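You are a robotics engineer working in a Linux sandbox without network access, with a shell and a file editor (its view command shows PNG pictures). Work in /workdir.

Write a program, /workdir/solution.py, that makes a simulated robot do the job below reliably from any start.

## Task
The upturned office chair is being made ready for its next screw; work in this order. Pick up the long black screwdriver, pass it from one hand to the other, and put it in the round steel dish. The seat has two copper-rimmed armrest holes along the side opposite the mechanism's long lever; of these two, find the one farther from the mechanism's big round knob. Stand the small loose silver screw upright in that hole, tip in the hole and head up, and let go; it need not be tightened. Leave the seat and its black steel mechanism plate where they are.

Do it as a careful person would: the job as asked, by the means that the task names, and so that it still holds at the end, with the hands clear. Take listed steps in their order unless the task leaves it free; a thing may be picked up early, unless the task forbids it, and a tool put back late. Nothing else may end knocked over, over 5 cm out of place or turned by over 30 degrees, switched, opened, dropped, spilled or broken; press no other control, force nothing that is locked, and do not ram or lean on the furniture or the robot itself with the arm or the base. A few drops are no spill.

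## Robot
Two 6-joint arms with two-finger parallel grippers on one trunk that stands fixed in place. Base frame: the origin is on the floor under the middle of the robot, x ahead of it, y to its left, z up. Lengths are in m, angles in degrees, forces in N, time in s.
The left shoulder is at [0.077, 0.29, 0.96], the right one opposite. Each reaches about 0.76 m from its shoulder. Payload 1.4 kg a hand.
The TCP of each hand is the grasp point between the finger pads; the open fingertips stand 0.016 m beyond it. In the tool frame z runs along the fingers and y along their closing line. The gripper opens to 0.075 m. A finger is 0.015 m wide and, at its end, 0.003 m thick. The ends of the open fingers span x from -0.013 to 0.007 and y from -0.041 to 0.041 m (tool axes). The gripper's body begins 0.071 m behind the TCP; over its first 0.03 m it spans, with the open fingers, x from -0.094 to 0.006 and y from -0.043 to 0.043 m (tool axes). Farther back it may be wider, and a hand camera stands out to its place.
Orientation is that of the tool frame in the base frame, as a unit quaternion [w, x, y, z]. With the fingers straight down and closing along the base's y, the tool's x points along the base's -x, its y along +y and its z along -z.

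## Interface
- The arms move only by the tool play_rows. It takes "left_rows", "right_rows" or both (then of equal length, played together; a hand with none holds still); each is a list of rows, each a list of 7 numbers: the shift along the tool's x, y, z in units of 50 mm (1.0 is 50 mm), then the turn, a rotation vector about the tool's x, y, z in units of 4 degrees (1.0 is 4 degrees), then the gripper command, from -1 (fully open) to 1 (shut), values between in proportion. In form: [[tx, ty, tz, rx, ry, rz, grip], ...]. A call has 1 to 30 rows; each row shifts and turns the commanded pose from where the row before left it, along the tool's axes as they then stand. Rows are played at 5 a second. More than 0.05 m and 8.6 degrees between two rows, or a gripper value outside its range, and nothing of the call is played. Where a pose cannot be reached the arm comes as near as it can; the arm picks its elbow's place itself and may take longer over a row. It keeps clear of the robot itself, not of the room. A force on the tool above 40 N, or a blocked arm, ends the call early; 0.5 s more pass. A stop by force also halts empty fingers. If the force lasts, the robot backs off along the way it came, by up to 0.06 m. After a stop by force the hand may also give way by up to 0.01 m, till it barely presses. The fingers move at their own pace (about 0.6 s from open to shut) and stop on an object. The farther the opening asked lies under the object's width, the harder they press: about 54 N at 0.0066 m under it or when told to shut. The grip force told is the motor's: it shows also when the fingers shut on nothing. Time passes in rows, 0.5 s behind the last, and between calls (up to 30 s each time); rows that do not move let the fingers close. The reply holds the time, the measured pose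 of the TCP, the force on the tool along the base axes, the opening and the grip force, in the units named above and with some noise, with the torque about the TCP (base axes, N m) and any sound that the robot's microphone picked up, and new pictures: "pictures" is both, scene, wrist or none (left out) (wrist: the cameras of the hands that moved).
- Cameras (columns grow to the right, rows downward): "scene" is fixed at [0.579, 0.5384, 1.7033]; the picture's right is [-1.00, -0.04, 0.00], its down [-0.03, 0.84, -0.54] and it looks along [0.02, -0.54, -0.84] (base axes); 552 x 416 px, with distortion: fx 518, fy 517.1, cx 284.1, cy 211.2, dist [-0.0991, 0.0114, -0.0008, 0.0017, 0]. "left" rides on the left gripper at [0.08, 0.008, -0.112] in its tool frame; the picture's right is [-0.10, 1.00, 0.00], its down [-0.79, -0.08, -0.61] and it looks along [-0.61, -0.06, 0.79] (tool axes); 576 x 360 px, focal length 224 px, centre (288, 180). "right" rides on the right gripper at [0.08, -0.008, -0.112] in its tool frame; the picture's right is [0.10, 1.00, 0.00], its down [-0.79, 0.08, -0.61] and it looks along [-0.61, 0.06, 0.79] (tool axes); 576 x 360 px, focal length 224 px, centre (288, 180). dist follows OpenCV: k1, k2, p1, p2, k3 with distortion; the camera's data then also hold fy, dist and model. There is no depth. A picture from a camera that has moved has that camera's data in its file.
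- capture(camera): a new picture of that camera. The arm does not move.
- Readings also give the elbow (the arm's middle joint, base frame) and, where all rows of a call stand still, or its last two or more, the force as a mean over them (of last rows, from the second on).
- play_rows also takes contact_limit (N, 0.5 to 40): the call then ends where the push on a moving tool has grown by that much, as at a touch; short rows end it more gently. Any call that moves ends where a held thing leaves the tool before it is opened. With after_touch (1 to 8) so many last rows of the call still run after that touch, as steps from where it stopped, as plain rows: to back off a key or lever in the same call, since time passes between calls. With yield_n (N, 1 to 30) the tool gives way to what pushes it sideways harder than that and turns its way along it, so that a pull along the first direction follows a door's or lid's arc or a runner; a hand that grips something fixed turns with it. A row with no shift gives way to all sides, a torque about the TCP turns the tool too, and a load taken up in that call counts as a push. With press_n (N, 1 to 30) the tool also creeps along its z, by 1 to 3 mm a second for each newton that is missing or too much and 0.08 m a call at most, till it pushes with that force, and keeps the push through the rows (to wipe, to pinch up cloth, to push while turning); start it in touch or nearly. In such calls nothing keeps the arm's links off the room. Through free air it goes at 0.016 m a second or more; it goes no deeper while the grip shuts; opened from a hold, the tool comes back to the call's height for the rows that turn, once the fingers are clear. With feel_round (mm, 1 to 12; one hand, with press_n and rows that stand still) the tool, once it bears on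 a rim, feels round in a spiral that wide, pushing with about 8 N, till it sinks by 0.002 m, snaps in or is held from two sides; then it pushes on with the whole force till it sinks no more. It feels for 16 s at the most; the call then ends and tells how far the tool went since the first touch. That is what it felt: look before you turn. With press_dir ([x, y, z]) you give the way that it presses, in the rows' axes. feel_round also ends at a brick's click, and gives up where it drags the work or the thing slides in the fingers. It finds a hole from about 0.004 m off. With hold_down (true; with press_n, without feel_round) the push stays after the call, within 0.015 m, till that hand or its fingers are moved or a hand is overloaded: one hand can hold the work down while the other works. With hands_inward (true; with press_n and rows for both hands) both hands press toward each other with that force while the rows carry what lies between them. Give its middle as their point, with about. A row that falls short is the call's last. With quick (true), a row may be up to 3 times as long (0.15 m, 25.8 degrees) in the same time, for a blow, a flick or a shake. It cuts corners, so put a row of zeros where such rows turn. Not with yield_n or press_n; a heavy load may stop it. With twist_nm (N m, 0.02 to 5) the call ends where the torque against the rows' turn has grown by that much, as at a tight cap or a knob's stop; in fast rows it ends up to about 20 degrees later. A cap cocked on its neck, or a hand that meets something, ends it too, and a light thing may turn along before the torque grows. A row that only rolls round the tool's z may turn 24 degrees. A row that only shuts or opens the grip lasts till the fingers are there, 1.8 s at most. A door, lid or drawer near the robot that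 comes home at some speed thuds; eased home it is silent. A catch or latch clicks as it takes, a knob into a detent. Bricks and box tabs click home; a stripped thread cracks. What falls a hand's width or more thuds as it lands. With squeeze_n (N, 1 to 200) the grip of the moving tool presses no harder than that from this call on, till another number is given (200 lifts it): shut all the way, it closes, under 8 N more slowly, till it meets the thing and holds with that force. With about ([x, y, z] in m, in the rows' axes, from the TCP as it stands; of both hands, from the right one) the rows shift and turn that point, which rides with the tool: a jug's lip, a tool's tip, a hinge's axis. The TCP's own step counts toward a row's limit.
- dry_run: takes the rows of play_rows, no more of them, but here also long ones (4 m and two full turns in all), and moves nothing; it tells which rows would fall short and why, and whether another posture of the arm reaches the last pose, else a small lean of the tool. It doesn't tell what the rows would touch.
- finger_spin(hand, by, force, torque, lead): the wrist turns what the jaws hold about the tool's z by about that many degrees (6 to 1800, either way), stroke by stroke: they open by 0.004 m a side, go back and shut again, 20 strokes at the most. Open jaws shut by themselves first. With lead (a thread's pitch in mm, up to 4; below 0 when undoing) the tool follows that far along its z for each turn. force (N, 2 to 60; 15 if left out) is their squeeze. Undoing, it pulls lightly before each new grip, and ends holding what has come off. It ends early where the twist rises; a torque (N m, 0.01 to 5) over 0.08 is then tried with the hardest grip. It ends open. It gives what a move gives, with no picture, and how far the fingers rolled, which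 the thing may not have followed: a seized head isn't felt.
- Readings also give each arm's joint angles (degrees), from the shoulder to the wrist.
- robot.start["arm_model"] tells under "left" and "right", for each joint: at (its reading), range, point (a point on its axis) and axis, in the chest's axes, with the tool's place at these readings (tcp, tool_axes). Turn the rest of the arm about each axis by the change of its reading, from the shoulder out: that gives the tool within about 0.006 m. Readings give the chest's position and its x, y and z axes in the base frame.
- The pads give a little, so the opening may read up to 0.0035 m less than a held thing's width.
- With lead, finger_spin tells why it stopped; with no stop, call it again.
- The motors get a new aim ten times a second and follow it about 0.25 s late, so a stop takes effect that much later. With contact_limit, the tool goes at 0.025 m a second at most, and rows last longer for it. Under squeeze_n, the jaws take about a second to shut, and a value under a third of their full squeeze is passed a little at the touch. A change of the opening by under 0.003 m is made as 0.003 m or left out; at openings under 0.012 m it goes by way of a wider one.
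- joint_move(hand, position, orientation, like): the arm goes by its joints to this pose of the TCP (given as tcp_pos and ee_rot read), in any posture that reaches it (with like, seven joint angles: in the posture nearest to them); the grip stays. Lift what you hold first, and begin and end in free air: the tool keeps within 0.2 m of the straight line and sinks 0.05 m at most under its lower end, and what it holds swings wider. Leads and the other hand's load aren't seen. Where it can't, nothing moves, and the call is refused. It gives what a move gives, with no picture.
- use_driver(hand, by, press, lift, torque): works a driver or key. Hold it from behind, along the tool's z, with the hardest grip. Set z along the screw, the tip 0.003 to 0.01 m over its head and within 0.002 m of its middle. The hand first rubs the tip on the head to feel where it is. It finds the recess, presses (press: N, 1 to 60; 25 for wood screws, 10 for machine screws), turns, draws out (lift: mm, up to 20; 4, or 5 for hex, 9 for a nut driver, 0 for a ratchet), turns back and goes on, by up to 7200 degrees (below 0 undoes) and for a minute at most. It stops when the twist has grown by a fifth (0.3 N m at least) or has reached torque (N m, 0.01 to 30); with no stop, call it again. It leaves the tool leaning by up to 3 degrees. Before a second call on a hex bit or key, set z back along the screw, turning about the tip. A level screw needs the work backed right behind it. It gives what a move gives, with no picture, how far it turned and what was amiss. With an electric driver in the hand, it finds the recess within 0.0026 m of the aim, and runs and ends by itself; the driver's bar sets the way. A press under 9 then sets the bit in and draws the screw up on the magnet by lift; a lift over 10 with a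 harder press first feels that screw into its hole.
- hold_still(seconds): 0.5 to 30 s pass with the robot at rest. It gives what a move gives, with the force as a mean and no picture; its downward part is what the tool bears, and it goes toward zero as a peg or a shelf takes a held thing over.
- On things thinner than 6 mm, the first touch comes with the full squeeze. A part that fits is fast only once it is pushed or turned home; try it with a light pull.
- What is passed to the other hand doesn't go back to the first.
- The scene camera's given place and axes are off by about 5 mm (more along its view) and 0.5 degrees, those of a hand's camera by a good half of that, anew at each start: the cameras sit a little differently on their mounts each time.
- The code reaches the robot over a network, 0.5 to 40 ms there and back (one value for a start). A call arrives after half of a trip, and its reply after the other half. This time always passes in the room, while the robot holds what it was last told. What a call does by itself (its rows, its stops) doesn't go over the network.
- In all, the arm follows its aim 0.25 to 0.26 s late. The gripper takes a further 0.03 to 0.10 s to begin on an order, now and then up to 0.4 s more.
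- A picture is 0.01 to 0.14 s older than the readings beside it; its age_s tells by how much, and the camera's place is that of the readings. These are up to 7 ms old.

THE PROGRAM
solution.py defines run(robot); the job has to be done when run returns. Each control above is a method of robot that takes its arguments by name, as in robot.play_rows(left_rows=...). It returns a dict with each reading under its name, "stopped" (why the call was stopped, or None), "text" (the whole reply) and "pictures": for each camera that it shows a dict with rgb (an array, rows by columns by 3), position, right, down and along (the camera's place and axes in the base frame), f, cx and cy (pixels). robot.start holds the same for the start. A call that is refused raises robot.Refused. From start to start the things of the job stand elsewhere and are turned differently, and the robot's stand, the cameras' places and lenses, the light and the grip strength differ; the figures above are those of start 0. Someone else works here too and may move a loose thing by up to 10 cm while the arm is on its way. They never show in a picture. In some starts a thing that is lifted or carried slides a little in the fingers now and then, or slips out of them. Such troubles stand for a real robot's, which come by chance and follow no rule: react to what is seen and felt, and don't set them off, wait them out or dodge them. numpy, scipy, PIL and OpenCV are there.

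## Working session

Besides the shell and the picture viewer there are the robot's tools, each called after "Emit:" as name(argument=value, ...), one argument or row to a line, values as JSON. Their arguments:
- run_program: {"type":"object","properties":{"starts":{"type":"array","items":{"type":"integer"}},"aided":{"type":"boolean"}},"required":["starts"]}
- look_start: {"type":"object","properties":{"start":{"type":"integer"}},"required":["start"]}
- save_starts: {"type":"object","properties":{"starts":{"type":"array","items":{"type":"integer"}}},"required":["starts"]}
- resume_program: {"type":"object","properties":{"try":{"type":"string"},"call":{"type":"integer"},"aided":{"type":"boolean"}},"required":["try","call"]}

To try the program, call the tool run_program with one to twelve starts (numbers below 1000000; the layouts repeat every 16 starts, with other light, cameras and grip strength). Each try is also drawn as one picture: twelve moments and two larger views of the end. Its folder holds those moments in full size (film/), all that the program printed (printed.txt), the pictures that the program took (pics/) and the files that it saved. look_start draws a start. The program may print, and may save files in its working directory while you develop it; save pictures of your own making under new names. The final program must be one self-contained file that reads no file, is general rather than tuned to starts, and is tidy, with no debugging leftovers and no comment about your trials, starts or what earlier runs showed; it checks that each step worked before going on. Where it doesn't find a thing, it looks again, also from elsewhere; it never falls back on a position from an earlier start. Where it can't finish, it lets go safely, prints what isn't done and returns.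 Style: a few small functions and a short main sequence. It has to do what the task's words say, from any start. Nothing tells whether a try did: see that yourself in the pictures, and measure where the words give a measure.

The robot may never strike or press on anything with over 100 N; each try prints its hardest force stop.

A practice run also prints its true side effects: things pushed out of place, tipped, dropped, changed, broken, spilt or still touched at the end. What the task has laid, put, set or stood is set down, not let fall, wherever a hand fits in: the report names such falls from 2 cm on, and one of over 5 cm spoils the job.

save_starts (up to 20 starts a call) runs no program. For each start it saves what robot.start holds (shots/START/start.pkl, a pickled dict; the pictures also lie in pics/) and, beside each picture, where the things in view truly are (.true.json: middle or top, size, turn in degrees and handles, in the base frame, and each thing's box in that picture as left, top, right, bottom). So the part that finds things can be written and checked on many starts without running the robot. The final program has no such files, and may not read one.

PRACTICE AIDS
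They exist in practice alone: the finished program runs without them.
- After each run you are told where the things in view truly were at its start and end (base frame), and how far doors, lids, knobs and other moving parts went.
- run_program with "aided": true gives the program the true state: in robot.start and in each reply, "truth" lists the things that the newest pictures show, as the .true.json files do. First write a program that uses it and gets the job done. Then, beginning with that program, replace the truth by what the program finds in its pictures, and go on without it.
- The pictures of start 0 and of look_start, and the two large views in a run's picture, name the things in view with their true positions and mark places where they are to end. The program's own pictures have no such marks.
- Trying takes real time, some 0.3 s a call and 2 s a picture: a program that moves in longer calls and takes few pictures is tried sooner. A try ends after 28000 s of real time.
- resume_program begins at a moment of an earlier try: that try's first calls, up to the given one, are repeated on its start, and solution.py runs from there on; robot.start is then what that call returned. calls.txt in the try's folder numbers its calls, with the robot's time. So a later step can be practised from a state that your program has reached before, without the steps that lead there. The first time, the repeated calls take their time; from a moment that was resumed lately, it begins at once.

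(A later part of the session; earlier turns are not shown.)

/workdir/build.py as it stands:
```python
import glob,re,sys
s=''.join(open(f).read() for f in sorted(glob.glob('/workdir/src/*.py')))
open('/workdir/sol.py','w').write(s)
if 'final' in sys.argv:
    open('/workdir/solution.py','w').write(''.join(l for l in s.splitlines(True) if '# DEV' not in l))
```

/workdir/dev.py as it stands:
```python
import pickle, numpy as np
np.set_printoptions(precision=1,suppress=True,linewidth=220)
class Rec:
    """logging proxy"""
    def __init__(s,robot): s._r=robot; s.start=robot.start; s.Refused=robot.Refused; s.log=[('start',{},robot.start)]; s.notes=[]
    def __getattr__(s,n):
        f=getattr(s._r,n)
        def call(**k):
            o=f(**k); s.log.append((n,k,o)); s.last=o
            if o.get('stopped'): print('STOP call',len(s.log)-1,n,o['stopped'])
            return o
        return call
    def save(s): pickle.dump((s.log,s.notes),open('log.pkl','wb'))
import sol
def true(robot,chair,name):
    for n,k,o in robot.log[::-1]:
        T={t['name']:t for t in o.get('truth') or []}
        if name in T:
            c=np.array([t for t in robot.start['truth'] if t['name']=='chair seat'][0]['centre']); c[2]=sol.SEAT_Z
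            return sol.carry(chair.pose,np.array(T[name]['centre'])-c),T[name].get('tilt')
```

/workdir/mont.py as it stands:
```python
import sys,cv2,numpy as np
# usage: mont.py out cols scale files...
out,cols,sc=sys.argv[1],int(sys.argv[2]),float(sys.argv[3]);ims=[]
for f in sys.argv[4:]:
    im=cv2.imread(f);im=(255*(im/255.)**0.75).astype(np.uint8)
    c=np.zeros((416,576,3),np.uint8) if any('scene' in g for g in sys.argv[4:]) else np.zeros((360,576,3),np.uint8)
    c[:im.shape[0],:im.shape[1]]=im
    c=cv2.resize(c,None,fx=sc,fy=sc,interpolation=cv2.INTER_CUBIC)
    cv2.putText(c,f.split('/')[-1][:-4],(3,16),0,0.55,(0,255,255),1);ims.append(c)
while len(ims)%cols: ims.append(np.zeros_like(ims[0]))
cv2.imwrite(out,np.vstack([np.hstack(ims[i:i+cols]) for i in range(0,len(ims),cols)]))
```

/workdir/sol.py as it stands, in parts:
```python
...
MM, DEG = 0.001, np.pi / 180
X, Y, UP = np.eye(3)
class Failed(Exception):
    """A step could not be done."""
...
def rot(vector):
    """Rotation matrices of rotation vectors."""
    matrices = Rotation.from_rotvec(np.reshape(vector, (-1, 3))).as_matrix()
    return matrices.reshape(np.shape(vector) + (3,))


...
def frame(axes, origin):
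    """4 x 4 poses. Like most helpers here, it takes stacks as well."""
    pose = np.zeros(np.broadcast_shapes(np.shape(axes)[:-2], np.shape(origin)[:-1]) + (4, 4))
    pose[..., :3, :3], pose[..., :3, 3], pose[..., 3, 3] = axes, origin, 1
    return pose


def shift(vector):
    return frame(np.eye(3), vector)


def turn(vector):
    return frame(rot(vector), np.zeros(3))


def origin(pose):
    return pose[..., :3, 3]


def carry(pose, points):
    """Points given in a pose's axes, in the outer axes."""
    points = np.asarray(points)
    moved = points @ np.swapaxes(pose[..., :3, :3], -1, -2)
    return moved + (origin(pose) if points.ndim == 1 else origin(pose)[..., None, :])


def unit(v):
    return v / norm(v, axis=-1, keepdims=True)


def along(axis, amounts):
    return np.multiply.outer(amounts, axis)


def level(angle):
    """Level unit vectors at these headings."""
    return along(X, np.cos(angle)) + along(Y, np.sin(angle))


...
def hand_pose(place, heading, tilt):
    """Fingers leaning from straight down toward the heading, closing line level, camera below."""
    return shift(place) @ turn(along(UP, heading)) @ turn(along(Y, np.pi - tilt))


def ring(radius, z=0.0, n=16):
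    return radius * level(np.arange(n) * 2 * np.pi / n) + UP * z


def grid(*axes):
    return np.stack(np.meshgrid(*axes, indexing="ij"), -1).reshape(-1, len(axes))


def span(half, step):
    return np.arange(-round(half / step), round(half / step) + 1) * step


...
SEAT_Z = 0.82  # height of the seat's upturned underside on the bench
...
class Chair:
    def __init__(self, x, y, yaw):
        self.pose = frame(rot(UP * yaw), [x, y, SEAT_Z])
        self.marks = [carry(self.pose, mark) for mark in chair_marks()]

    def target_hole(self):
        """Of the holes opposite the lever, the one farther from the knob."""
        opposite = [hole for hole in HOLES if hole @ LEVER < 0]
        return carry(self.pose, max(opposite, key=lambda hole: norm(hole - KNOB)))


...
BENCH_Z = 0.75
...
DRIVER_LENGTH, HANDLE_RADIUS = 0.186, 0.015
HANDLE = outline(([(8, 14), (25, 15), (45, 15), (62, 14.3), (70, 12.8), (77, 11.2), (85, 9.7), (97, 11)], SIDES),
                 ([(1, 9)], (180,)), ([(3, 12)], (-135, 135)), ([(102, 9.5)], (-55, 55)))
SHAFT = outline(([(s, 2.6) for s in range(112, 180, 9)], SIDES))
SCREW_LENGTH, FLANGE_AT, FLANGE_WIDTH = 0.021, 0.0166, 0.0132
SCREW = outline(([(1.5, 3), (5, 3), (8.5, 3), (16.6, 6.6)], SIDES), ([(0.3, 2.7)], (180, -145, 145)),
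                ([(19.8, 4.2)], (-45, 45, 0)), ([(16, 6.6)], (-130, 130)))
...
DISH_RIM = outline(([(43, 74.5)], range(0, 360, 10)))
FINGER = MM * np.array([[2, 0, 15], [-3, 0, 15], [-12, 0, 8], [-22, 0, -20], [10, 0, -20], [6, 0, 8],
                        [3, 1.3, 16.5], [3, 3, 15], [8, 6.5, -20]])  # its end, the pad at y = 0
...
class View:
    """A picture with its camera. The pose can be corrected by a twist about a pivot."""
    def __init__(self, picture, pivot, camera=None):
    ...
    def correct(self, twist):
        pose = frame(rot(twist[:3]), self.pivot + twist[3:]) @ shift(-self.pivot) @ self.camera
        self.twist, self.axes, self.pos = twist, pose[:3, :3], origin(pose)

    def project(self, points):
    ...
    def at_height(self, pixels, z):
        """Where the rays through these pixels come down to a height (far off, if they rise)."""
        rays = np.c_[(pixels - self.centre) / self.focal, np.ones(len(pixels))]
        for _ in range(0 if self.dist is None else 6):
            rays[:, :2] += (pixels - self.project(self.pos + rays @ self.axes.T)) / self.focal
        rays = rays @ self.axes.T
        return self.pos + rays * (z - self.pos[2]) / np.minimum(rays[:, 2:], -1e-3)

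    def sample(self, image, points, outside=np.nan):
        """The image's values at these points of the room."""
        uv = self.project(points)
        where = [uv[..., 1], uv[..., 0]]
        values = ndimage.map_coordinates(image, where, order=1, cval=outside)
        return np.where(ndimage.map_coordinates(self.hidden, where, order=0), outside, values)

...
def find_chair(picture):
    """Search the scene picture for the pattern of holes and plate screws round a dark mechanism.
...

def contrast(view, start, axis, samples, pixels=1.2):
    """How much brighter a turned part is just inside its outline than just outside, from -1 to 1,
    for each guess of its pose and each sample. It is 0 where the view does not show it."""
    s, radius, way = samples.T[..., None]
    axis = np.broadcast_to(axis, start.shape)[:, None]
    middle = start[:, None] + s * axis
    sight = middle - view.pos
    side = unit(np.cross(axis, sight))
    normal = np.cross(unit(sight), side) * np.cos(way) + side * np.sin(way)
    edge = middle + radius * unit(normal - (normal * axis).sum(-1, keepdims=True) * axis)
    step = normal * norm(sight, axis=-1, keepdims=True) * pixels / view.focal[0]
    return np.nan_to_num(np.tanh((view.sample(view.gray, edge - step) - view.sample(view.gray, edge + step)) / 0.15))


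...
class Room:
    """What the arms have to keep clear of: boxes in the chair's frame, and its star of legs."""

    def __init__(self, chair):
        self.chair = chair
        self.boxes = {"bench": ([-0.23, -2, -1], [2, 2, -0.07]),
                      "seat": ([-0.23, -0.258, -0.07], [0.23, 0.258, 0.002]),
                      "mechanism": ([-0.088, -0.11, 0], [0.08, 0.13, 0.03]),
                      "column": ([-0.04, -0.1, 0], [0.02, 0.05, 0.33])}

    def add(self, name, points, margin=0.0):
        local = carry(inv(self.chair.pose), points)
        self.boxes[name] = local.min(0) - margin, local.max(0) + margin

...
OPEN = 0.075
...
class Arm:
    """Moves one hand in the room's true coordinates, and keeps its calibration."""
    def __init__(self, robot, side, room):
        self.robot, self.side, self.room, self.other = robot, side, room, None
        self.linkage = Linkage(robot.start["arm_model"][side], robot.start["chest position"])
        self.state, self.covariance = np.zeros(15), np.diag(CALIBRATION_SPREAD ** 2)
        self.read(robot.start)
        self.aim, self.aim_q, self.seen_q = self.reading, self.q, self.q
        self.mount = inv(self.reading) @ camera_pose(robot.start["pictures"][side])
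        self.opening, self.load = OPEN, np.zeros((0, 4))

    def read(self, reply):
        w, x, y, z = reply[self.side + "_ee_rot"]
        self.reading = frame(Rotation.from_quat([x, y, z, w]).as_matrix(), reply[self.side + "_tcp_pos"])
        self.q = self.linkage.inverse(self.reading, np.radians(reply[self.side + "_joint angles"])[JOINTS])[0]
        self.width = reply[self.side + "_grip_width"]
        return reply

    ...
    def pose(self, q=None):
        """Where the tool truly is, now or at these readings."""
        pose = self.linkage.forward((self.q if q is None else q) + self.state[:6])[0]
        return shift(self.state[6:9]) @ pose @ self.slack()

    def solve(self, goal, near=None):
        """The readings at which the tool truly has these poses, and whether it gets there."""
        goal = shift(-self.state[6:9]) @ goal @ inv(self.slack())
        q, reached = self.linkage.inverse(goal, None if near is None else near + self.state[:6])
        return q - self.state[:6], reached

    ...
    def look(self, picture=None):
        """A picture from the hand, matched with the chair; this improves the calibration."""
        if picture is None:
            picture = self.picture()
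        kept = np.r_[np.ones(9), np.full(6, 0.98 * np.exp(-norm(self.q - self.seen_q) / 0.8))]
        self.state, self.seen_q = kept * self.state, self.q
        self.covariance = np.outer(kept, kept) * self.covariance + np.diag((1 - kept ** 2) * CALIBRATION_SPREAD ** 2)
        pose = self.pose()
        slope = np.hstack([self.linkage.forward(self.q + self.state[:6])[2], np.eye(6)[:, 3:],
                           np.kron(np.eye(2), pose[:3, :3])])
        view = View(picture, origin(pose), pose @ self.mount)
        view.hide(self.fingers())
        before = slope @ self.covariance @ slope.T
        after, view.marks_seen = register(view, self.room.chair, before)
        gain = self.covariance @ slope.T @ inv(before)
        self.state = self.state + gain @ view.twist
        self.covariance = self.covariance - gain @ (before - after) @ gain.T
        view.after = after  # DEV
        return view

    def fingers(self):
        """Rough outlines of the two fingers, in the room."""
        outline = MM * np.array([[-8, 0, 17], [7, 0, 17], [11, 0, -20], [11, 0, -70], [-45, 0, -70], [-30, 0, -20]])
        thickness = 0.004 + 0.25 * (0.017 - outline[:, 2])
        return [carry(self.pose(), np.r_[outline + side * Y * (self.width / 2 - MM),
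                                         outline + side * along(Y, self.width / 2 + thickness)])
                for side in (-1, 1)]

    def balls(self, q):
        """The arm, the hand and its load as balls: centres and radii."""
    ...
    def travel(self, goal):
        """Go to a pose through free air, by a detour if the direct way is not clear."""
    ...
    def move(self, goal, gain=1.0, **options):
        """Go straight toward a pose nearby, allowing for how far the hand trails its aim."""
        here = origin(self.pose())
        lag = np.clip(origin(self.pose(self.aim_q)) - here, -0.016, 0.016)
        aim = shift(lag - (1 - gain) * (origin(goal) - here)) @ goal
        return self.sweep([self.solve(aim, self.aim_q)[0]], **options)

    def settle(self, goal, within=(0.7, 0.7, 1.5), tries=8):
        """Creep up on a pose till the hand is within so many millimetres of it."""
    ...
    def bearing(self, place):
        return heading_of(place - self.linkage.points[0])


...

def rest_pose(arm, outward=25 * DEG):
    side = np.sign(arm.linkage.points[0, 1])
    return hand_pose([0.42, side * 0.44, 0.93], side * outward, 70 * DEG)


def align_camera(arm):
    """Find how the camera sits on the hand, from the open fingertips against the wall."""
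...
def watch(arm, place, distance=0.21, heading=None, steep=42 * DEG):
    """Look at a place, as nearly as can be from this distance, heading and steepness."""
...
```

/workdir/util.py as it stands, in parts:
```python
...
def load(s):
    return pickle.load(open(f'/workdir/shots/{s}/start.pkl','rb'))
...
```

```bash
cd /workdir; python3 - <<'EOF'
s=open('src/b_parts.py').read()
s=s.replace("""([(1, 9)], (180,)), ([(3, 12)], (-135, 135)), ([(102, 9.5)], (-55, 55)))""","""([(1, 9)], (180,)), ([(3, 12)], (-135, 135)), ([(102, 9.5)], (-55, 55)),
                 ([(55, 15)], (-40, 40)), ([(20, 15)], (-140, 140)))""")
open('src/b_parts.py','w').write(s)

s=open('src/d_find.py').read()
i=s.index('\ndef contrast(')
s=s[:i]+'''
def axis_frame(start, axis):
    """The pose of a turned part: x along its axis, y level."""
    side = unit(np.cross(UP + 1e-6 * X, axis))
    return frame(np.stack([axis, side, np.cross(axis, side)], -1), start)


def direction(heading, slope):
    return level(heading) * np.cos(slope)[..., None] + along(UP, np.sin(slope))


def contrast(view, poses, samples, pixels=1.2):
    """How much brighter a turned part is just inside its outline than just outside, from -1 to 1,
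    for each guess of its pose and each sample. It is 0 where the view does not show it."""
    s, radius, way = samples.T[..., None]
    axis = poses[:, None, :3, 0]
    middle = origin(poses)[:, None] + s * axis
    sight = middle - view.pos
    side = unit(np.cross(axis, sight))
    normal = np.cross(unit(sight), side) * np.cos(way) + side * np.sin(way)
    edge = middle + radius * unit(normal - (normal * axis).sum(-1, keepdims=True) * axis)
    step = normal * norm(sight, axis=-1, keepdims=True) * pixels / view.focal[0]
    rise = view.sample(view.gray, edge - step) - view.sample(view.gray, edge + step)
    return np.nan_to_num(np.tanh(rise / 0.18))


def large_enough(view, poses, size, pixels):
    """1 where a thing of this size covers so many pixels; less where it is smaller."""
    return np.minimum(size * view.focal[0] / norm(origin(poses) - view.pos, axis=-1) / pixels, 1)


def driver_fit(view, poses):
    shaft = contrast(view, poses, SHAFT, 1.5).reshape(len(poses), -1, 2).mean(-1)
    fit = 0.4 * np.abs(shaft).mean(-1) - 0.6 * contrast(view, poses, HANDLE, 1.5).mean(-1)
    return fit * large_enough(view, poses, 2 * HANDLE_RADIUS, 16)


def screw_fit(view, poses):
    return contrast(view, poses, SCREW).mean(-1) * large_enough(view, poses, FLANGE_WIDTH, 10)


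def dish_fit(view, poses):
    return np.abs(contrast(view, poses, DISH_RIM)).mean(-1)


def search(merit, guesses, spread, keep=160):
    """The best of many guesses, improved by random trials round the best ones; and its merit."""
    random, scores = np.random.default_rng(0), merit(guesses)
    for scale in 0.75 ** np.arange(9):
        best = np.argsort(-scores)[:max(int(keep * scale ** 1.5), 6)]
        trials = np.repeat(guesses[best], 10, 0)
        trials = trials + random.normal(size=trials.shape) * spread * scale
        guesses, scores = np.r_[guesses[best], trials], np.r_[scores[best], merit(trials)]
    return guesses[scores.argmax()], scores.max()


def refit(fit, views, pose, about, spread):
    """Adjust a pose to the views by a twist (spread in mm and degrees) in the frame `about`.
    Returns the new pose and its mean fit."""
    spread = np.array(spread) * np.repeat([MM, DEG], 3)

    def moved(g):
        return about @ frame(rot((g * spread)[..., 3:]), (g * spread)[..., :3]) @ inv(about) @ pose

    def merit(g):
        return sum(fit(view, moved(g)) for view in views) - 0.012 * (g ** 2).sum(1)

    guesses = np.random.default_rng(0).normal(size=(1500, 6)) * np.linspace(0, 2, 1500)[:, None]
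    best = moved(search(merit, guesses, 0.4, 60)[0])
    return best, np.mean([fit(view, best[None])[0] for view in views])


def glints(views, z, inside):
    """Places at this height, within a region, where a view shows something small and bright."""
    found = []
    for view in views:
        gray = cv2.GaussianBlur(view.gray, (0, 0), 0.7)
        raised = gray - cv2.morphologyEx(gray, cv2.MORPH_OPEN, np.ones((15, 15)))
        peaks = (raised > 0.15) & (gray == ndimage.maximum_filter(gray, 3)) & (view.hidden == 0)
        places = view.at_height(np.argwhere(peaks)[np.argsort(-raised[peaks])][:, ::-1], z)
        found.append(places[inside(places)][:400])
    return np.concatenate(found)


def find_lying(fit, views, places, slope, station):
    """The best pose of a thing that lies with this station of its axis near one of the places,
    and the sum of its fits."""
    def poses(g):
        return axis_frame(g[..., :3], direction(g[..., 3], np.array(slope))) @ shift(-station * X)

    if not len(places):
        return None, 0
    headings = np.arange(0, 360, 6) * DEG
    guesses = np.c_[np.repeat(places, len(headings), 0), np.tile(headings, len(places))]
    best, merit = search(lambda g: sum(fit(view, poses(g)) for view in views), guesses, [0.004, 0.004, 0, 3 * DEG])
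    return poses(best), merit


def find_standing(fit, views, places):
    """The best pose of a thing that stands near one of the places, and the sum of its fits."""
    if not len(places):
        return None, 0
    best, merit = search(lambda g: sum(fit(view, axis_frame(g, UP)) for view in views), places, [0.003, 0.003, 0])
    return axis_frame(best, UP), merit

'''
open('src/d_find.py','w').write(s)

s=open('src/e_arm.py').read()
s=s.replace('''    def __init__(self, chair):
        self.chair = chair
''','''    def __init__(self, robot):
        self.robot, picture = robot, robot.start["pictures"]["scene"]
        for _ in range(3):
            self.chair, self.twist = find_chair(picture)
            if self.chair:
                break
            picture = robot.capture(camera="scene")["pictures"]["scene"]
        else:
            raise Failed("the chair is not to be seen")
''')
s=s.replace('''    def add(self, name''','''    def look(self):
        """A new picture from the scene camera."""
        view = View(self.robot.capture(camera="scene")["pictures"]["scene"], origin(self.chair.pose))
        view.correct(self.twist)
        return view

    def on_seat(self, places):
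        """Which places are over the seat and not over the mechanism."""
        local = carry(inv(self.chair.pose), places)[..., :2]
        return (np.abs(local) < [0.235, 0.26]).all(-1) & (np.abs(local - [-0.004, 0.01]) > [0.082, 0.115]).any(-1)

    def beside_seat(self, places):
        """Which places are over the bench, within an arm's length of the seat."""
        local = carry(inv(self.chair.pose), places)[..., :2]
        return (np.abs(local) > [0.24, 0.265]).any(-1) & (np.abs(local) < [0.25, 0.6]).all(-1)

    def add(self, name''')
s=s.replace("        view.after = after  # DEV\n","        view.after = after  # DEV\n        getattr(self.robot, 'views', []).append(view); view.side = self.side; view.hand = self.pose()  # DEV\n")
s=s.replace("self.ease_dummy","")
open('src/e_arm.py','w').write(s)
s=open('src/f_look.py').read()
s=s.replace("def rest_pose(arm","def note(*words):  # DEV\n    print(*words)  # DEV\n# DEV\n# DEV\ndef check(name, place):  # DEV\n    return ''  # DEV\n# DEV\n# DEV\ndef rest_pose(arm")
open('src/f_look.py','w').write(s)
EOF
cat > src/g_driver.py <<'EOF'

# ---------------------------------------------------------------- the screwdriver

HANDLE_GRIP, SHAFT_GRIP = 0.047, 0.152  # where the two hands hold it, from the butt
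DRIVER_BALLS = MM * np.array([[15, 0, 0, 15], [45, 0, 0, 15], [75, 0, 0, 13], [100, 0, 0, 10],
                              [130, 0, 0, 4], [158, 0, 0, 4], [183, 0, 0, 4]])


def grip_on_driver(station, lean, depth):
    """A tool pose in the screwdriver's frame: from above, the camera toward the tip, the fingers
    leaning toward the butt and reaching so far past the axis."""
    return hand_pose(X * station, np.pi, lean) @ shift(along(UP, depth - 0.016) + X * 0.002)


def lowest_fingertip(poses, opening):
    finger = FINGER + Y * opening / 2
    return carry(poses, np.r_[finger, finger * [1, -1, 1]])[..., 2].min(-1)


def backed(pose, distance):
    """The pose drawn back along the fingers."""
    return pose @ shift(along(UP, -distance))


def locate_dish(room):
    """The dish, by its rim in the scene picture."""
    places = carry(room.chair.pose, grid(span(0.25, 0.005), span(0.6, 0.005), [BENCH_Z - SEAT_Z]))
    return find_standing(dish_fit, [room.look()], places[room.beside_seat(places)])


def locate_driver(arm):
    """The screwdriver on the seat: first in the scene picture, then from the hand, also from elsewhere."""
    room = arm.room
    for others in [], [[-0.15, 0, 0]], [[-0.12, 0.17, 0]], [[-0.12, -0.17, 0]]:
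        views = [watch(arm, carry(room.chair.pose, place), 0.26) for place in others] + [room.look()]
        driver, fit = find_lying(driver_fit, views, glints(views, SEAT_Z + 0.006, room.on_seat), -5.3 * DEG, 0.145)
        if fit > 0.4:
            views = [watch(arm, carry(driver, X * 0.09), 0.2, steep=50 * DEG)]
            places = glints(views, SEAT_Z + 0.006, lambda p: norm(p - carry(driver, X * 0.145), axis=1) < 0.06)
            driver, fit = find_lying(driver_fit, views, places, -5.3 * DEG, 0.145)
            note("driver %.2f" % fit, check("black screwdriver", carry(driver, X * 0.093)))  # DEV
            if fit > 0.65:
                return driver
    raise Failed("the screwdriver was not found")


def plan_pick(arm, driver):
    """The most upright grip round the handle that the arm reaches, its fingertips just off the seat."""
    spin, lean = grid(span(45 * DEG, 2.5 * DEG), span(40 * DEG, 5 * DEG)).T
    poses = driver @ turn(along(X, spin)) @ grip_on_driver(HANDLE_GRIP, lean, 0.011)
    floor = carry(driver, X * HANDLE_GRIP)[2] - HANDLE_RADIUS + 0.0015
    poses = backed(poses, np.maximum((floor - lowest_fingertip(poses, 2 * HANDLE_RADIUS)) / -poses[:, 2, 2], 0))
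    merit = np.minimum(arm.ease(poses), arm.ease(shift(UP * 0.04) @ poses))
    merit -= (spin / (35 * DEG)) ** 2 + (lean / (60 * DEG)) ** 2
    note("pick spin %.0f lean %.0f merit %.2f" % (spin[merit.argmax()] / DEG, lean[merit.argmax()] / DEG, merit.max()))  # DEV
    return inv(driver) @ poses[merit.argmax()]


def take_hold(arm, pose, balls):
    """Note where in the hand a thing is."""
    arm.held = inv(arm.pose()) @ pose
    arm.load = np.c_[carry(arm.held, balls[:, :3]), balls[:, 3]]


def let_go(arm, opening):
    arm.held, arm.load = None, np.zeros((0, 4))
    arm.grip(opening)


def pick_driver(arm):
    """Take the screwdriver by its handle and lift it. False if it has moved or was missed."""
    driver = locate_driver(arm)
    grip, arm.opening = plan_pick(arm, driver), 0.046
    floor = carry(driver, X * HANDLE_GRIP)[2] - HANDLE_RADIUS + 0.001
    arm.travel(backed(driver @ grip, 0.06))
    for distance in 0.025, 0.0, None:
        driver, fit = refit(driver_fit, [arm.look()], driver, shift(carry(driver, X * 0.09)), [4, 4, 0, 0, 0, 2])
        note("refit %.2f" % fit, check("black screwdriver", carry(driver, X * 0.093)))  # DEV
        if fit < 0.45:
            arm.move(backed(arm.pose(), 0.04))
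            return False
        if distance is not None:
            goal = backed(driver @ grip, distance)
            arm.settle(shift(UP * max(floor - lowest_fingertip(goal, arm.opening), 0)) @ goal, (2, 2, 2), 5)
    arm.opening = 0
    arm.move(driver @ grip, squeeze_n=200)
    arm.grip(0)
    take_hold(arm, driver, DRIVER_BALLS)
    note("gripped", arm.width, origin(inv(arm.held)) / MM)  # DEV
    if 0.022 < arm.width < 0.034:
        arm.move(shift(UP * 0.05) @ arm.pose())
    if 0.022 < arm.width < 0.034:
        return True
    let_go(arm, 0.05)
    arm.move(backed(arm.pose(), 0.04))
    return False


def resting_in_dish(dish, heading):
    """The screwdriver's pose with its handle on the dish's floor and its shaft over the rim."""
    return axis_frame(dish + UP * 0.0155 - 0.052 * level(heading), direction(heading, np.array(13.3 * DEG)))


def plan_laying(arm, dish, grips):
    """The screwdriver's heading in the dish and the merit of each of these grips for laying it there."""
    turns = span(50 * DEG, 5 * DEG)
    poses = resting_in_dish(dish, arm.bearing(dish) + np.pi + turns)[:, None] @ grips
    merit = np.minimum(arm.ease(poses, ["dish"]), arm.ease(shift(UP * 0.05) @ poses)) - turns[:, None] ** 2 / 3
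    return arm.bearing(dish) + np.pi + turns[merit.max(1).argmax()], merit.max(0)


def plan_handover(giver, taker, grip):
    """The giver's pose, low over the seat, and the taker's grip on the screwdriver there."""
    def poses(g):
        driver = axis_frame(g[..., :3], direction(g[..., 3], g[..., 4])) @ shift(-0.06 * X)
        return driver @ turn(along(X, g[..., 5])) @ inv(giver.held), driver @ turn(along(X, g[..., 6])) @ grip

    def merit(g):
        giving, taking = poses(g)
        ease = giver.ease(giving, other_q=taker.q) + taker.ease(taking, other_q=giver.solve(giving)[0])
        local = carry(inv(giver.room.chair.pose), g[:, :3])
        outside = np.maximum(np.abs(local[:, :2]) - [0.15, 0.17], 0).max(1)
        return (ease - (outside / 0.06) ** 2 - ((local[:, 2] - 0.06) / 0.04) ** 2
                - (g[:, 4] / (25 * DEG)) ** 2 - (g[:, 6] / (60 * DEG)) ** 2)

    spread = np.r_[0.07, 0.1, 0.02, DEG * np.array([30, 10, 35, 15])]
    middle = np.r_[carry(giver.room.chair.pose, [-0.18, 0.15, 0.07]), DEG * np.array([130, 0, -40, 0])]
    best = search(merit, middle + spread * np.random.default_rng(0).normal(size=(1200, 7)), spread / 3, 40)[0]
    note("handover", carry(inv(giver.room.chair.pose), best[:3]).round(3).tolist(), (best[3:] / DEG).round(), merit(best[None]))  # DEV
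    giving, taking = poses(best)
    return giving, inv(giving @ giver.held) @ taking


def hand_over(giver, taker, dish):
    """Pass the screwdriver on, to a grip on its shaft from which it can be laid in the dish."""
    leans = np.arange(45, 72, 2) * DEG
    grips = grip_on_driver(SHAFT_GRIP, leans, 0.005)
    merit = plan_laying(taker, dish, grips)[1] - ((leans - 52 * DEG) / (30 * DEG)) ** 2
    giving, grip = plan_handover(giver, taker, grips[merit.argmax()])
    giver.travel(giving)
    giver.settle(giving, (4, 4, 4), 3)
    taker.opening = 0.036
    side_view = giver.look()
    driver, fit = refit(driver_fit, [side_view], giver.pose() @ giver.held, giver.pose(), [6, 1, 3, 0, 4, 2])
    note("in giver %.2f" % fit, side_view.marks_seen, check("black screwdriver", carry(driver, X * 0.093)))  # DEV
    take_hold(giver, driver, DRIVER_BALLS)
    taker.travel(backed(driver @ grip, 0.06))
    for distance in 0.02, 0:
        view = taker.look()
        driver, fit = refit(driver_fit, [view], driver, driver @ shift(X * 0.1), [2, 3, 3, 0, 1.5, 1.5])
        note("for taker %.2f" % fit, view.marks_seen, check("black screwdriver", carry(driver, X * 0.093)))  # DEV
        taker.settle(backed(driver @ grip, distance), (1.5, 1.5, 1.5), 6)
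    taker.grip(0, squeeze_n=200)
    taker.grip(0)
    note("taker width", taker.width, origin(inv(driver) @ taker.pose()) / MM)  # DEV
    if not 0.002 < taker.width < 0.009:
        let_go(taker, 0.036)
        taker.move(backed(taker.pose(), 0.06))
        return False
    take_hold(taker, driver, DRIVER_BALLS)
    let_go(giver, 0.06)
    giver.move(backed(giver.pose(), 0.06))
    giver.travel(rest_pose(giver))
    return True


def lay_in_dish(arm):
    room = arm.room
    dish, fit = locate_dish(room)
    note("dish %.2f" % fit, check("screw dish", origin(dish) + UP * 0.022))  # DEV
    heading = plan_laying(arm, origin(dish), inv(arm.held)[None])[0]
    arm.travel(shift(UP * 0.055) @ resting_in_dish(origin(dish), heading) @ inv(arm.held))
    view = arm.look()
    dish, fit = refit(dish_fit, [view], dish, shift(origin(dish)), [5, 5, 2, 0, 0, 0])
    note("dish %.2f" % fit, view.marks_seen, check("screw dish", origin(dish) + UP * 0.022))  # DEV
    note("held", check("black screwdriver", carry(arm.pose() @ arm.held, X * 0.093)))  # DEV
    goal = resting_in_dish(origin(dish), heading) @ inv(arm.held)
    arm.settle(shift(UP * 0.015) @ goal, (2, 2, 3), 4)
    arm.settle(goal, (3, 3, 1.5), 3)
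    arm.look()
    note("down", (origin(arm.pose()) - origin(goal)) / MM, check("black screwdriver", carry(arm.pose() @ arm.held, X * 0.093)))  # DEV
    let_go(arm, 0.03)
    arm.move(backed(arm.pose(), 0.05))
    arm.look()
    note("laid", check("black screwdriver", carry(resting_in_dish(origin(dish), heading), X * 0.093)))  # DEV

EOF
python3 - <<'EOF'
s=open('/workdir/src/e_arm.py').read()
s=s.replace("self.opening, self.load = OPEN, np.zeros((0, 4))","self.opening, self.held, self.load = OPEN, None, np.zeros((0, 4))")
open('/workdir/src/e_arm.py','w').write(s)
s=open('/workdir/dev.py').read()
s=s.replace("s.notes=[]","s.notes=[]; s.views=[]")
s+='''
def hook(robot,room):
    def check(name,place):
        for n,k,o in robot.log[::-1]:
            if o.get('pictures'):
                T={t['name']:t for t in o.get('truth') or []}
                if name not in T: return '(no truth)'
                c=np.array([t for t in robot.start['truth'] if t['name']=='chair seat'][0]['centre']); c[2]=sol.SEAT_Z
                return 'err %s tilt %s'%((place-sol.carry(room.chair.pose,np.array(T[name]['centre'])-c))*1000,T[name].get('tilt'))
    sol.check=check
    sol.note=lambda *w: print('[%d]'%(len(robot.log)-1),*w)
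'''
open('/workdir/dev.py','w').write(s)
EOF
python3 build.py
cat > solution.py <<'EOF'
import sys; sys.path.insert(0,'/workdir')
import dev
from sol import *
def run(robot):
    robot=dev.Rec(robot)
    try: main(robot)
    finally: robot.save()
def main(robot):
    room=Room(robot); dev.hook(robot,room)
    L,R=Arm(robot,'left',room),Arm(robot,'right',room); L.other,R.other=R,L
    align_camera(R); align_camera(L)
    dish=origin(locate_dish(room)[0]); room.add('dish',dish+np.r_[ring(0.07),ring(0.07,0.043)])
    watch(L,room.chair.target_hole(),0.26); L.travel(rest_pose(L))
    for _ in range(2):
        if pick_driver(R): break
    else: return
    if hand_over(R,L,dish): lay_in_dish(L)
EOF
```

```text
(no output)
```

Emit:
run_program(
  starts=[2,13],
  aided=true,
)

```text
start 2: the program ran to its end; ended at 101 s after 56 calls; force stops 0; side effects: none; picture: runs/011_start2/film.png
truly, at the start (base frame, m): black screwdriver middle [0.651, -0.23, 0.831], turned -84.0 degrees; screw dish middle [0.726, 0.078, 0.772], turned 82.0 degrees; loose screw middle [0.679, -0.084, 0.83], turned -67.0 degrees; chair seat middle [0.793, -0.28, 0.788], turned -90.0 degrees; chair mechanism middle [0.786, -0.269, 0.84], turned -90.0 degrees; castor socket middle [0.438, -0.216, 1.229], turned to -0.0 degrees (shut 0.0, open 360.0)
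truly, at the end (base frame, m): black screwdriver middle [0.695, 0.097, 0.791], turned -16.0 degrees; screw dish middle [0.726, 0.078, 0.772], turned 81.0 degrees; loose screw middle [0.679, -0.084, 0.83], turned -67.0 degrees; chair seat middle [0.793, -0.28, 0.788], turned -90.0 degrees; chair mechanism middle [0.786, -0.269, 0.84], turned -90.0 degrees; leatherette sheet middle [0.803, 0.274, 0.75], its own corners [[0.532, 0.45, 0.738], [0.579, 0.082, 0.751], [1.06, 0.092, 0.75], [1.08, 0.47, 0.75]], 100% lying open; leverless-side knob-end plate screw middle [0.711, -0.374, 0.824], turned 90.0 degrees; leverless-side knobless-end plate screw middle [0.711, -0.164, 0.824], turned 90.0 degrees; castor socket middle [0.438, -0.216, 1.229], turned to -0.0 degrees (shut 0.0, open 360.0); tilt tension knob middle [0.783, -0.347, 0.912], turned to 720.0 degrees (shut 0.0, open 1800.0); cream curtain cloth middle [0.813, 0.45, 0.751], its own corners [[0.551, 0.65, 0.714], [0.544, 0.279, 0.744], [1.069, 0.289, 0.751], [1.093, 0.654, 0.75]], 99% lying open; tilt housing middle [0.785, -0.288, 0.877], turned to -0.0 degrees (shut 0.0, open 12.0); lever-side knobless-end plate screw middle [0.861, -0.164, 0.818], turned -91.0 degrees; castor socket middle [0.72, 0.081, 1.229], turned to -0.0 degrees (shut 0.0, open 360.0); gas lift middle [0.783, -0.261, 1.113], slid to 0.07 (shut 0.0, open 0.1)
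truly, parts that move: castor socket turns from 0 (shut) to 360 (open) degrees: -0 at the start, -0 to -0 on the way, -0 at the end; tilt tension knob turns from 0 (shut) to 1800 (open) degrees: 720 at the start, 720 to 720 on the way, 720 at the end; tilt housing turns from 0 (shut) to 12 (open) degrees: -0 at the start, -0 to -0 on the way, -0 at the end; gas lift slides from 0 (shut) to 100 (open) mm: 70 at the start, 70 to 70 on the way, 70 at the end; castor socket turns from 0 (shut) to 360 (open) degrees: -0 at the start, -0 to -0 on the way, -0 at the end; tilt lock slides from 0 (shut) to 12 (open) mm: 0 at the start, 0 to 0 on the way, 0 at the end; castor socket turns from 0 (shut) to 360 (open) degrees: -0 at the start, -0 to -0 on the way, -0 at the end; star base turns from 0 (shut) to 360 (open) degrees: 40 at the start, 40 to 40 on the way, 40 at the end
right mount [-1.5  0.6 -4.8] [0.97, 0.96]
left mount [-0.9 -0.2 -1.2] [0.99, 0.96]
[11] driver 0.87 err [-0.4  1.1 -0.2] tilt 5
[11] pick spin -22 lean 10 merit -0.51
[13] refit 0.67 err [-0.8  0.8 -0.2] tilt 5
[19] refit 0.61 err [ 0.  -0.5 -0.2] tilt 5
[23] refit 0.56 err [ 0.1 -2.4 -0.2] tilt 5
[25] gripped 0.0328 [50.5  1.4 11.6]
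[26] handover [-0.151, 0.125, 0.061] [131.  -0. -47.   0.] [-0.3]
[31] in giver 0.55 4 err [-1.9 -1.9  1.2] tilt 43
[33] for taker 0.68 10 err [-2.5 -1.5 -3.1] tilt 43
[36] for taker 0.76 9 err [-3.  -1.2 -3.9] tilt 43
[41] taker width 0.0051 [162.5  -4.4  -0.3]
[45] dish 0.88 err [-0.5 -0.1  0. ] tilt 1
[47] dish 0.78 0 err [ 0.   4.3 -2.7] tilt 1
[47] held err [-2.6 -0.5 -1.8] tilt 12
[53] down [ 3.8 -0.5  4. ] err [-3.1 -0.4 -2.4] tilt 10
[56] laid err [-5.4 -2.3 -6.8] tilt 9

start 13: the program ran to its end; ended at 101 s after 57 calls; force stops 0; side effects: none; picture: runs/011_start13/film.png
truly, at the start (base frame, m): black screwdriver middle [0.701, -0.08, 0.831], turned -84.0 degrees; screw dish middle [0.82, 0.237, 0.772], turned 103.0 degrees; loose screw middle [0.626, -0.073, 0.83], turned -64.0 degrees; chair seat middle [0.843, -0.13, 0.788], turned -90.0 degrees; chair mechanism middle [0.836, -0.119, 0.84], turned -90.0 degrees; castor socket middle [0.488, -0.066, 1.229], turned to -0.0 degrees (shut 0.0, open 360.0)
truly, at the end (base frame, m): black screwdriver middle [0.781, 0.245, 0.791], turned -4.0 degrees; screw dish middle [0.821, 0.237, 0.772], turned 103.0 degrees; loose screw middle [0.626, -0.073, 0.83], turned -64.0 degrees; chair seat middle [0.843, -0.13, 0.788], turned -90.0 degrees; chair mechanism middle [0.836, -0.119, 0.84], turned -90.0 degrees; leatherette sheet middle [0.853, 0.424, 0.75], its own corners [[0.581, 0.6, 0.738], [0.629, 0.232, 0.751], [1.11, 0.242, 0.75], [1.13, 0.62, 0.75]], 100% lying open; leverless-side knobless-end plate screw middle [0.761, -0.014, 0.824], turned 90.0 degrees; lever-side knobless-end plate screw middle [0.911, -0.014, 0.818], turned -91.0 degrees; cream curtain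 cloth middle [0.863, 0.6, 0.751], its own corners [[0.6, 0.8, 0.714], [0.594, 0.429, 0.744], [1.119, 0.44, 0.751], [1.143, 0.805, 0.75]], 99% lying open; leverless-side knob-end plate screw middle [0.761, -0.224, 0.824], turned 90.0 degrees; castor socket middle [0.77, 0.231, 1.229], turned to -0.0 degrees (shut 0.0, open 360.0); tilt lock middle [0.886, -0.112, 0.852], slid to 0.0 (shut 0.0, open 0.012); tilt housing middle [0.835, -0.138, 0.877], turned to -0.0 degrees (shut 0.0, open 12.0)
truly, parts that move: castor socket turns from 0 (shut) to 360 (open) degrees: -0 at the start, -0 to -0 on the way, -0 at the end; castor socket turns from 0 (shut) to 360 (open) degrees: -0 at the start, -0 to -0 on the way, -0 at the end; tilt housing turns from 0 (shut) to 12 (open) degrees: -0 at the start, -0 to -0 on the way, -0 at the end; gas lift slides from 0 (shut) to 100 (open) mm: 70 at the start, 70 to 70 on the way, 70 at the end; tilt tension knob turns from 0 (shut) to 1800 (open) degrees: 720 at the start, 720 to 720 on the way, 720 at the end; tilt lock slides from 0 (shut) to 12 (open) mm: 0 at the start, 0 to 0 on the way, 0 at the end; star base turns from 0 (shut) to 360 (open) degrees: 40 at the start, 40 to 40 on the way, 40 at the end; castor socket turns from 0 (shut) to 360 (open) degrees: -0 at the start, -0 to -0 on the way, -0 at the end
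right mount [-4.9  0.5  0. ] [0.97, 0.94]
left mount [-7.8  1.6  3.3] [0.98, 0.97]
[11] driver 0.75 err [-1.4 -0.2 -0.2] tilt 5
[11] pick spin -38 lean 0 merit -1.16
[13] refit 0.70 err [-0.1 -1.3 -0.2] tilt 5
[19] refit 0.55 err [-1.2 -1.7 -0.2] tilt 5
[24] refit 0.51 err [-0.6 -0.3 -0.2] tilt 5
[26] gripped 0.0318 [48.3  4.5 15. ]
[27] handover [-0.148, 0.102, 0.06] [118.   0. -34.   0.] [-0.6]
[29] in giver 0.44 4 err [-3.8 -8.8  1.8] tilt 27
[31] for taker 0.84 8 err [-0.1 -6.2 -3.2] tilt 27
[38] for taker 0.89 9 err [ 0.4 -5.5 -2.8] tilt 27
[42] taker width 0.0045 [162.9  -3.5   2.7]
[46] dish 0.84 err [0.9 2.3 0. ] tilt 1
[48] dish 0.68 0 err [ 0.6  4.6 -2.2] tilt 1
[48] held err [ 5.6  0.5 -3. ] tilt 13
[54] down [2.7 0.1 2.1] err [ 5.1 -0.4 -4.7] tilt 10
[57] laid err [ 1.3  0.5 -6.3] tilt 9
```

View /workdir/runs/011_start13/film.png

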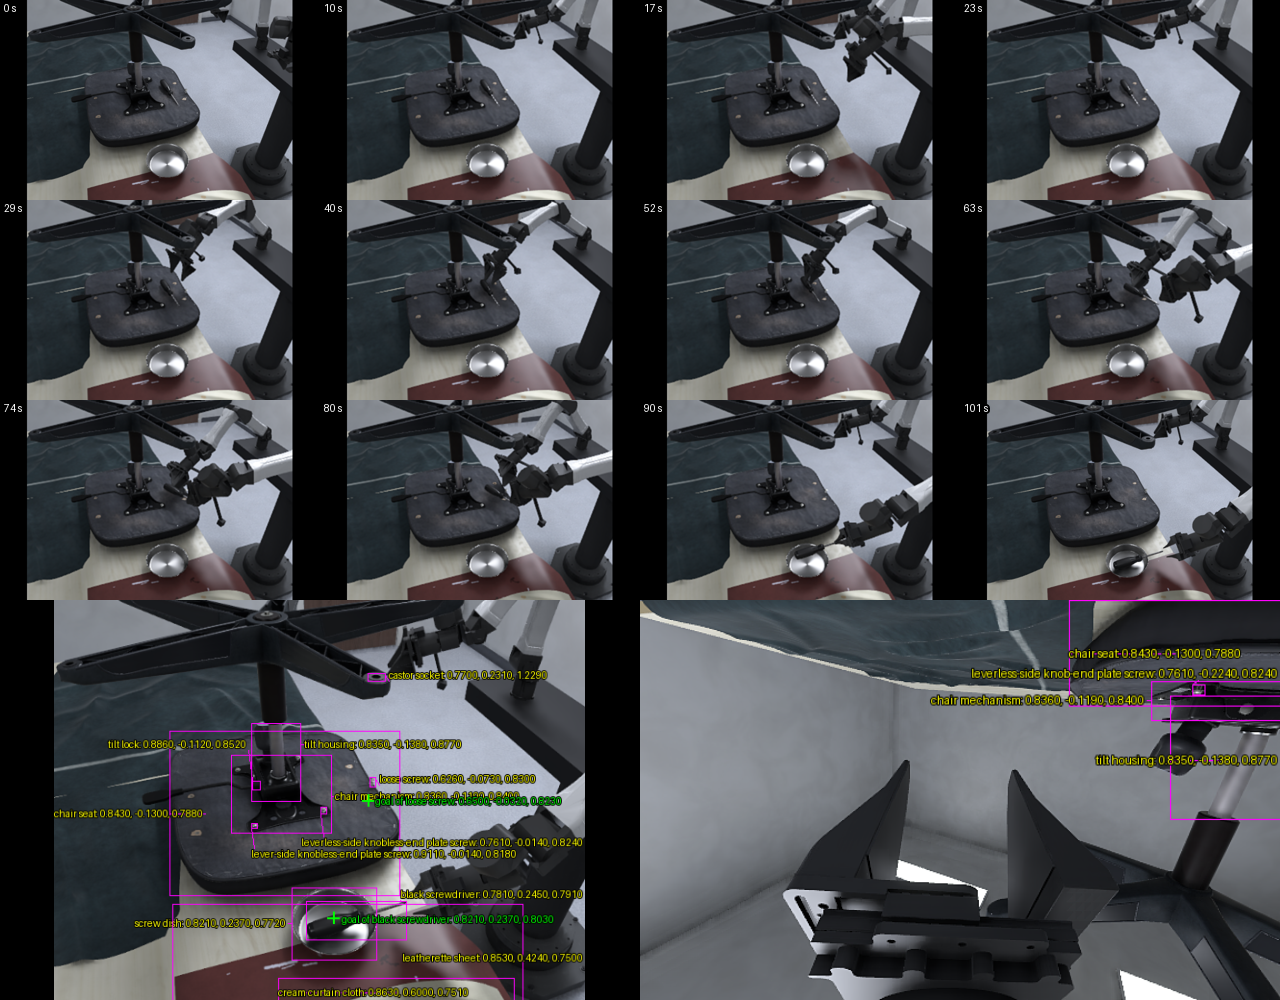

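```bash
cd /workdir; python3 mont.py viz/m.png 3 0.8 $(ls runs/011_start13/pics/*_{right,left}.png | sort | tail -9)
```

```text
(no output)
```

View /workdir/viz/m.png

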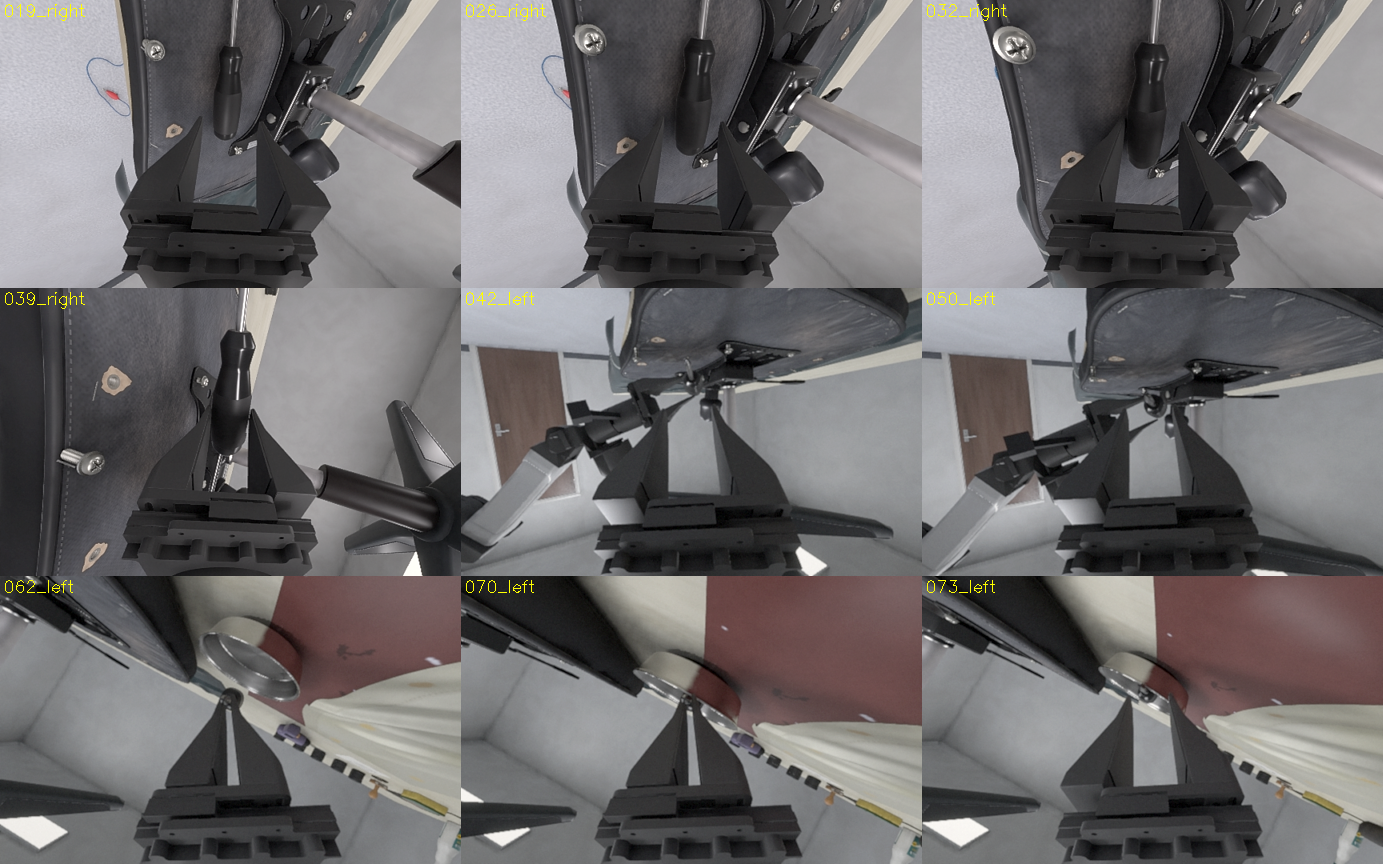

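```bash
cd /workdir; python3 - <<'EOF'
s=open('dev.py').read()
s+='''    import cv2,os
    os.makedirs('fits',exist_ok=True)
    def edges(view,pose,samples):
        s,radius,way=samples.T[...,None]; axis=pose[:3,0]; middle=sol.origin(pose)+s*axis; sight=middle-view.pos
        side=sol.unit(np.cross(axis,sight)); normal=np.cross(sol.unit(sight),side)*np.cos(way)+side*np.sin(way)
        return view.project(middle+radius*sol.unit(normal-(normal*axis).sum(-1,keepdims=True)*axis))
    count=[0]
    def draw(fit,views,pose,prior=None):
        if pose is None: return
        S={'driver_fit':np.r_[sol.HANDLE,sol.SHAFT],'dish_fit':sol.DISH_RIM}.get(fit.__name__,sol.SCREW)
        for v in views:
            e=edges(v,pose,S); h,w=v.gray.shape; ec=np.clip(e,0,[w,h]); c=(ec.min(0)+ec.max(0))/2; half=int(max(np.ptp(ec,axis=0).max()/2+12,28))
            k=340/(2*half+1); im=cv2.resize(cv2.getRectSubPix((255*(v.rgb/255)**0.65).astype(np.uint8),(2*half+1,)*2,tuple(map(float,c))),(340,340),interpolation=cv2.INTER_CUBIC)
            for P,col in ([(edges(v,prior,S),(0,120,255))] if prior is not None else [])+[(e,(255,0,0))]:
                for p in P: cv2.circle(im,tuple(np.int32(np.clip((p-c+half+.5)*k,-999,999))),1 if col[0]==0 else 2,col,-1)
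            if hasattr(v,'side'): im=im[::-1,::-1].copy()
            cv2.putText(im,'%d %s %.2f'%(len(robot.log)-1,getattr(v,'side','scene'),fit(v,pose[None])[0]),(3,14),0,0.5,(255,255,0))
            cv2.imwrite('fits/%02d.png'%count[0],im[:,:,::-1]); count[0]+=1
    def wrap(name):
        f=getattr(sol,name)
        def g(fit,views,*a,**k):
            r=f(fit,views,*a,**k); draw(fit,views,r[0],a[0] if name=='refit' else None); return r
        setattr(sol,name,g)
    for n in ('refit','find_lying','find_standing'): wrap(n)
'''
open('dev.py','w').write(s)
s=open('src/g_driver.py').read()
s=s.replace('''    """Note where in the hand a thing is."""
    arm.held = inv(arm.pose()) @ pose
''','''    """Note where in the hand a turned part is: on the middle line, its y along the closing line."""
    held = inv(arm.pose()) @ pose
    spin = np.arctan2(held[1, 2], held[1, 1]) + np.pi * (held[0, 0] > 0 and balls is DRIVER_BALLS)
    arm.held = held @ turn(X * spin)
''')
open('src/g_driver.py','w').write(s)
EOF
cat > fits.py <<'EOF'
import sys,cv2,numpy as np,glob
# fits.py runprefix first last
F=sorted(glob.glob(f'runs/{sys.argv[1]}/fits/*.png') or glob.glob(f'runs/{sys.argv[1]}*/fits/*.png'),key=lambda f:int(f.split('/')[-1][:-4]))
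print(len(F)); F=F[int(sys.argv[2]):int(sys.argv[3]) if len(sys.argv)>3 else None]
ims=[cv2.imread(f) for f in F]; cols=min(5,len(ims))
while len(ims)%cols: ims.append(np.zeros_like(ims[0]))
cv2.imwrite('viz/m.png',np.vstack([np.hstack(ims[i:i+cols]) for i in range(0,len(ims),cols)]))
EOF
python3 build.py; python3 - <<'EOF'
import pickle
for r in ('011_start2','011_start13'):
    log,_=pickle.load(open(f'/workdir/runs/{r}/log.pkl','rb'))
    print([(i,o['right_grip_width'],o['right_grasp_force'],o['right_ft_force'][2]) for i,(n,k,o) in enumerate(log) if 22<i<34 and 'right_grip_width' in o])
EOF
```

```text
[(23, 0.046, 0.2, 0.1), (24, 0.0328, 53.5, 1.4), (25, 0.0328, 54.0, 2.0), (26, 0.0328, 54.3, 0.0), (27, 0.0328, 54.1, -3.1), (28, 0.0328, 54.0, -3.8), (29, 0.0328, 53.7, -2.8), (30, 0.0328, 53.8, -4.0), (31, 0.0328, 53.9, -3.3), (32, 0.0328, 54.4, -3.1), (33, 0.0328, 54.5, -3.7)]
[(23, 0.046, 0.1, -0.4), (24, 0.046, 0.1, 0.8), (25, 0.0318, 56.3, 1.4), (26, 0.0318, 55.9, 2.6), (27, 0.0318, 55.9, -2.0), (28, 0.0318, 56.0, 0.0), (29, 0.0318, 56.1, 0.5), (30, 0.0318, 55.9, 1.0), (31, 0.0318, 56.3, 1.4), (32, 0.0318, 56.0, 1.0), (33, 0.0318, 55.9, 1.0)]
```

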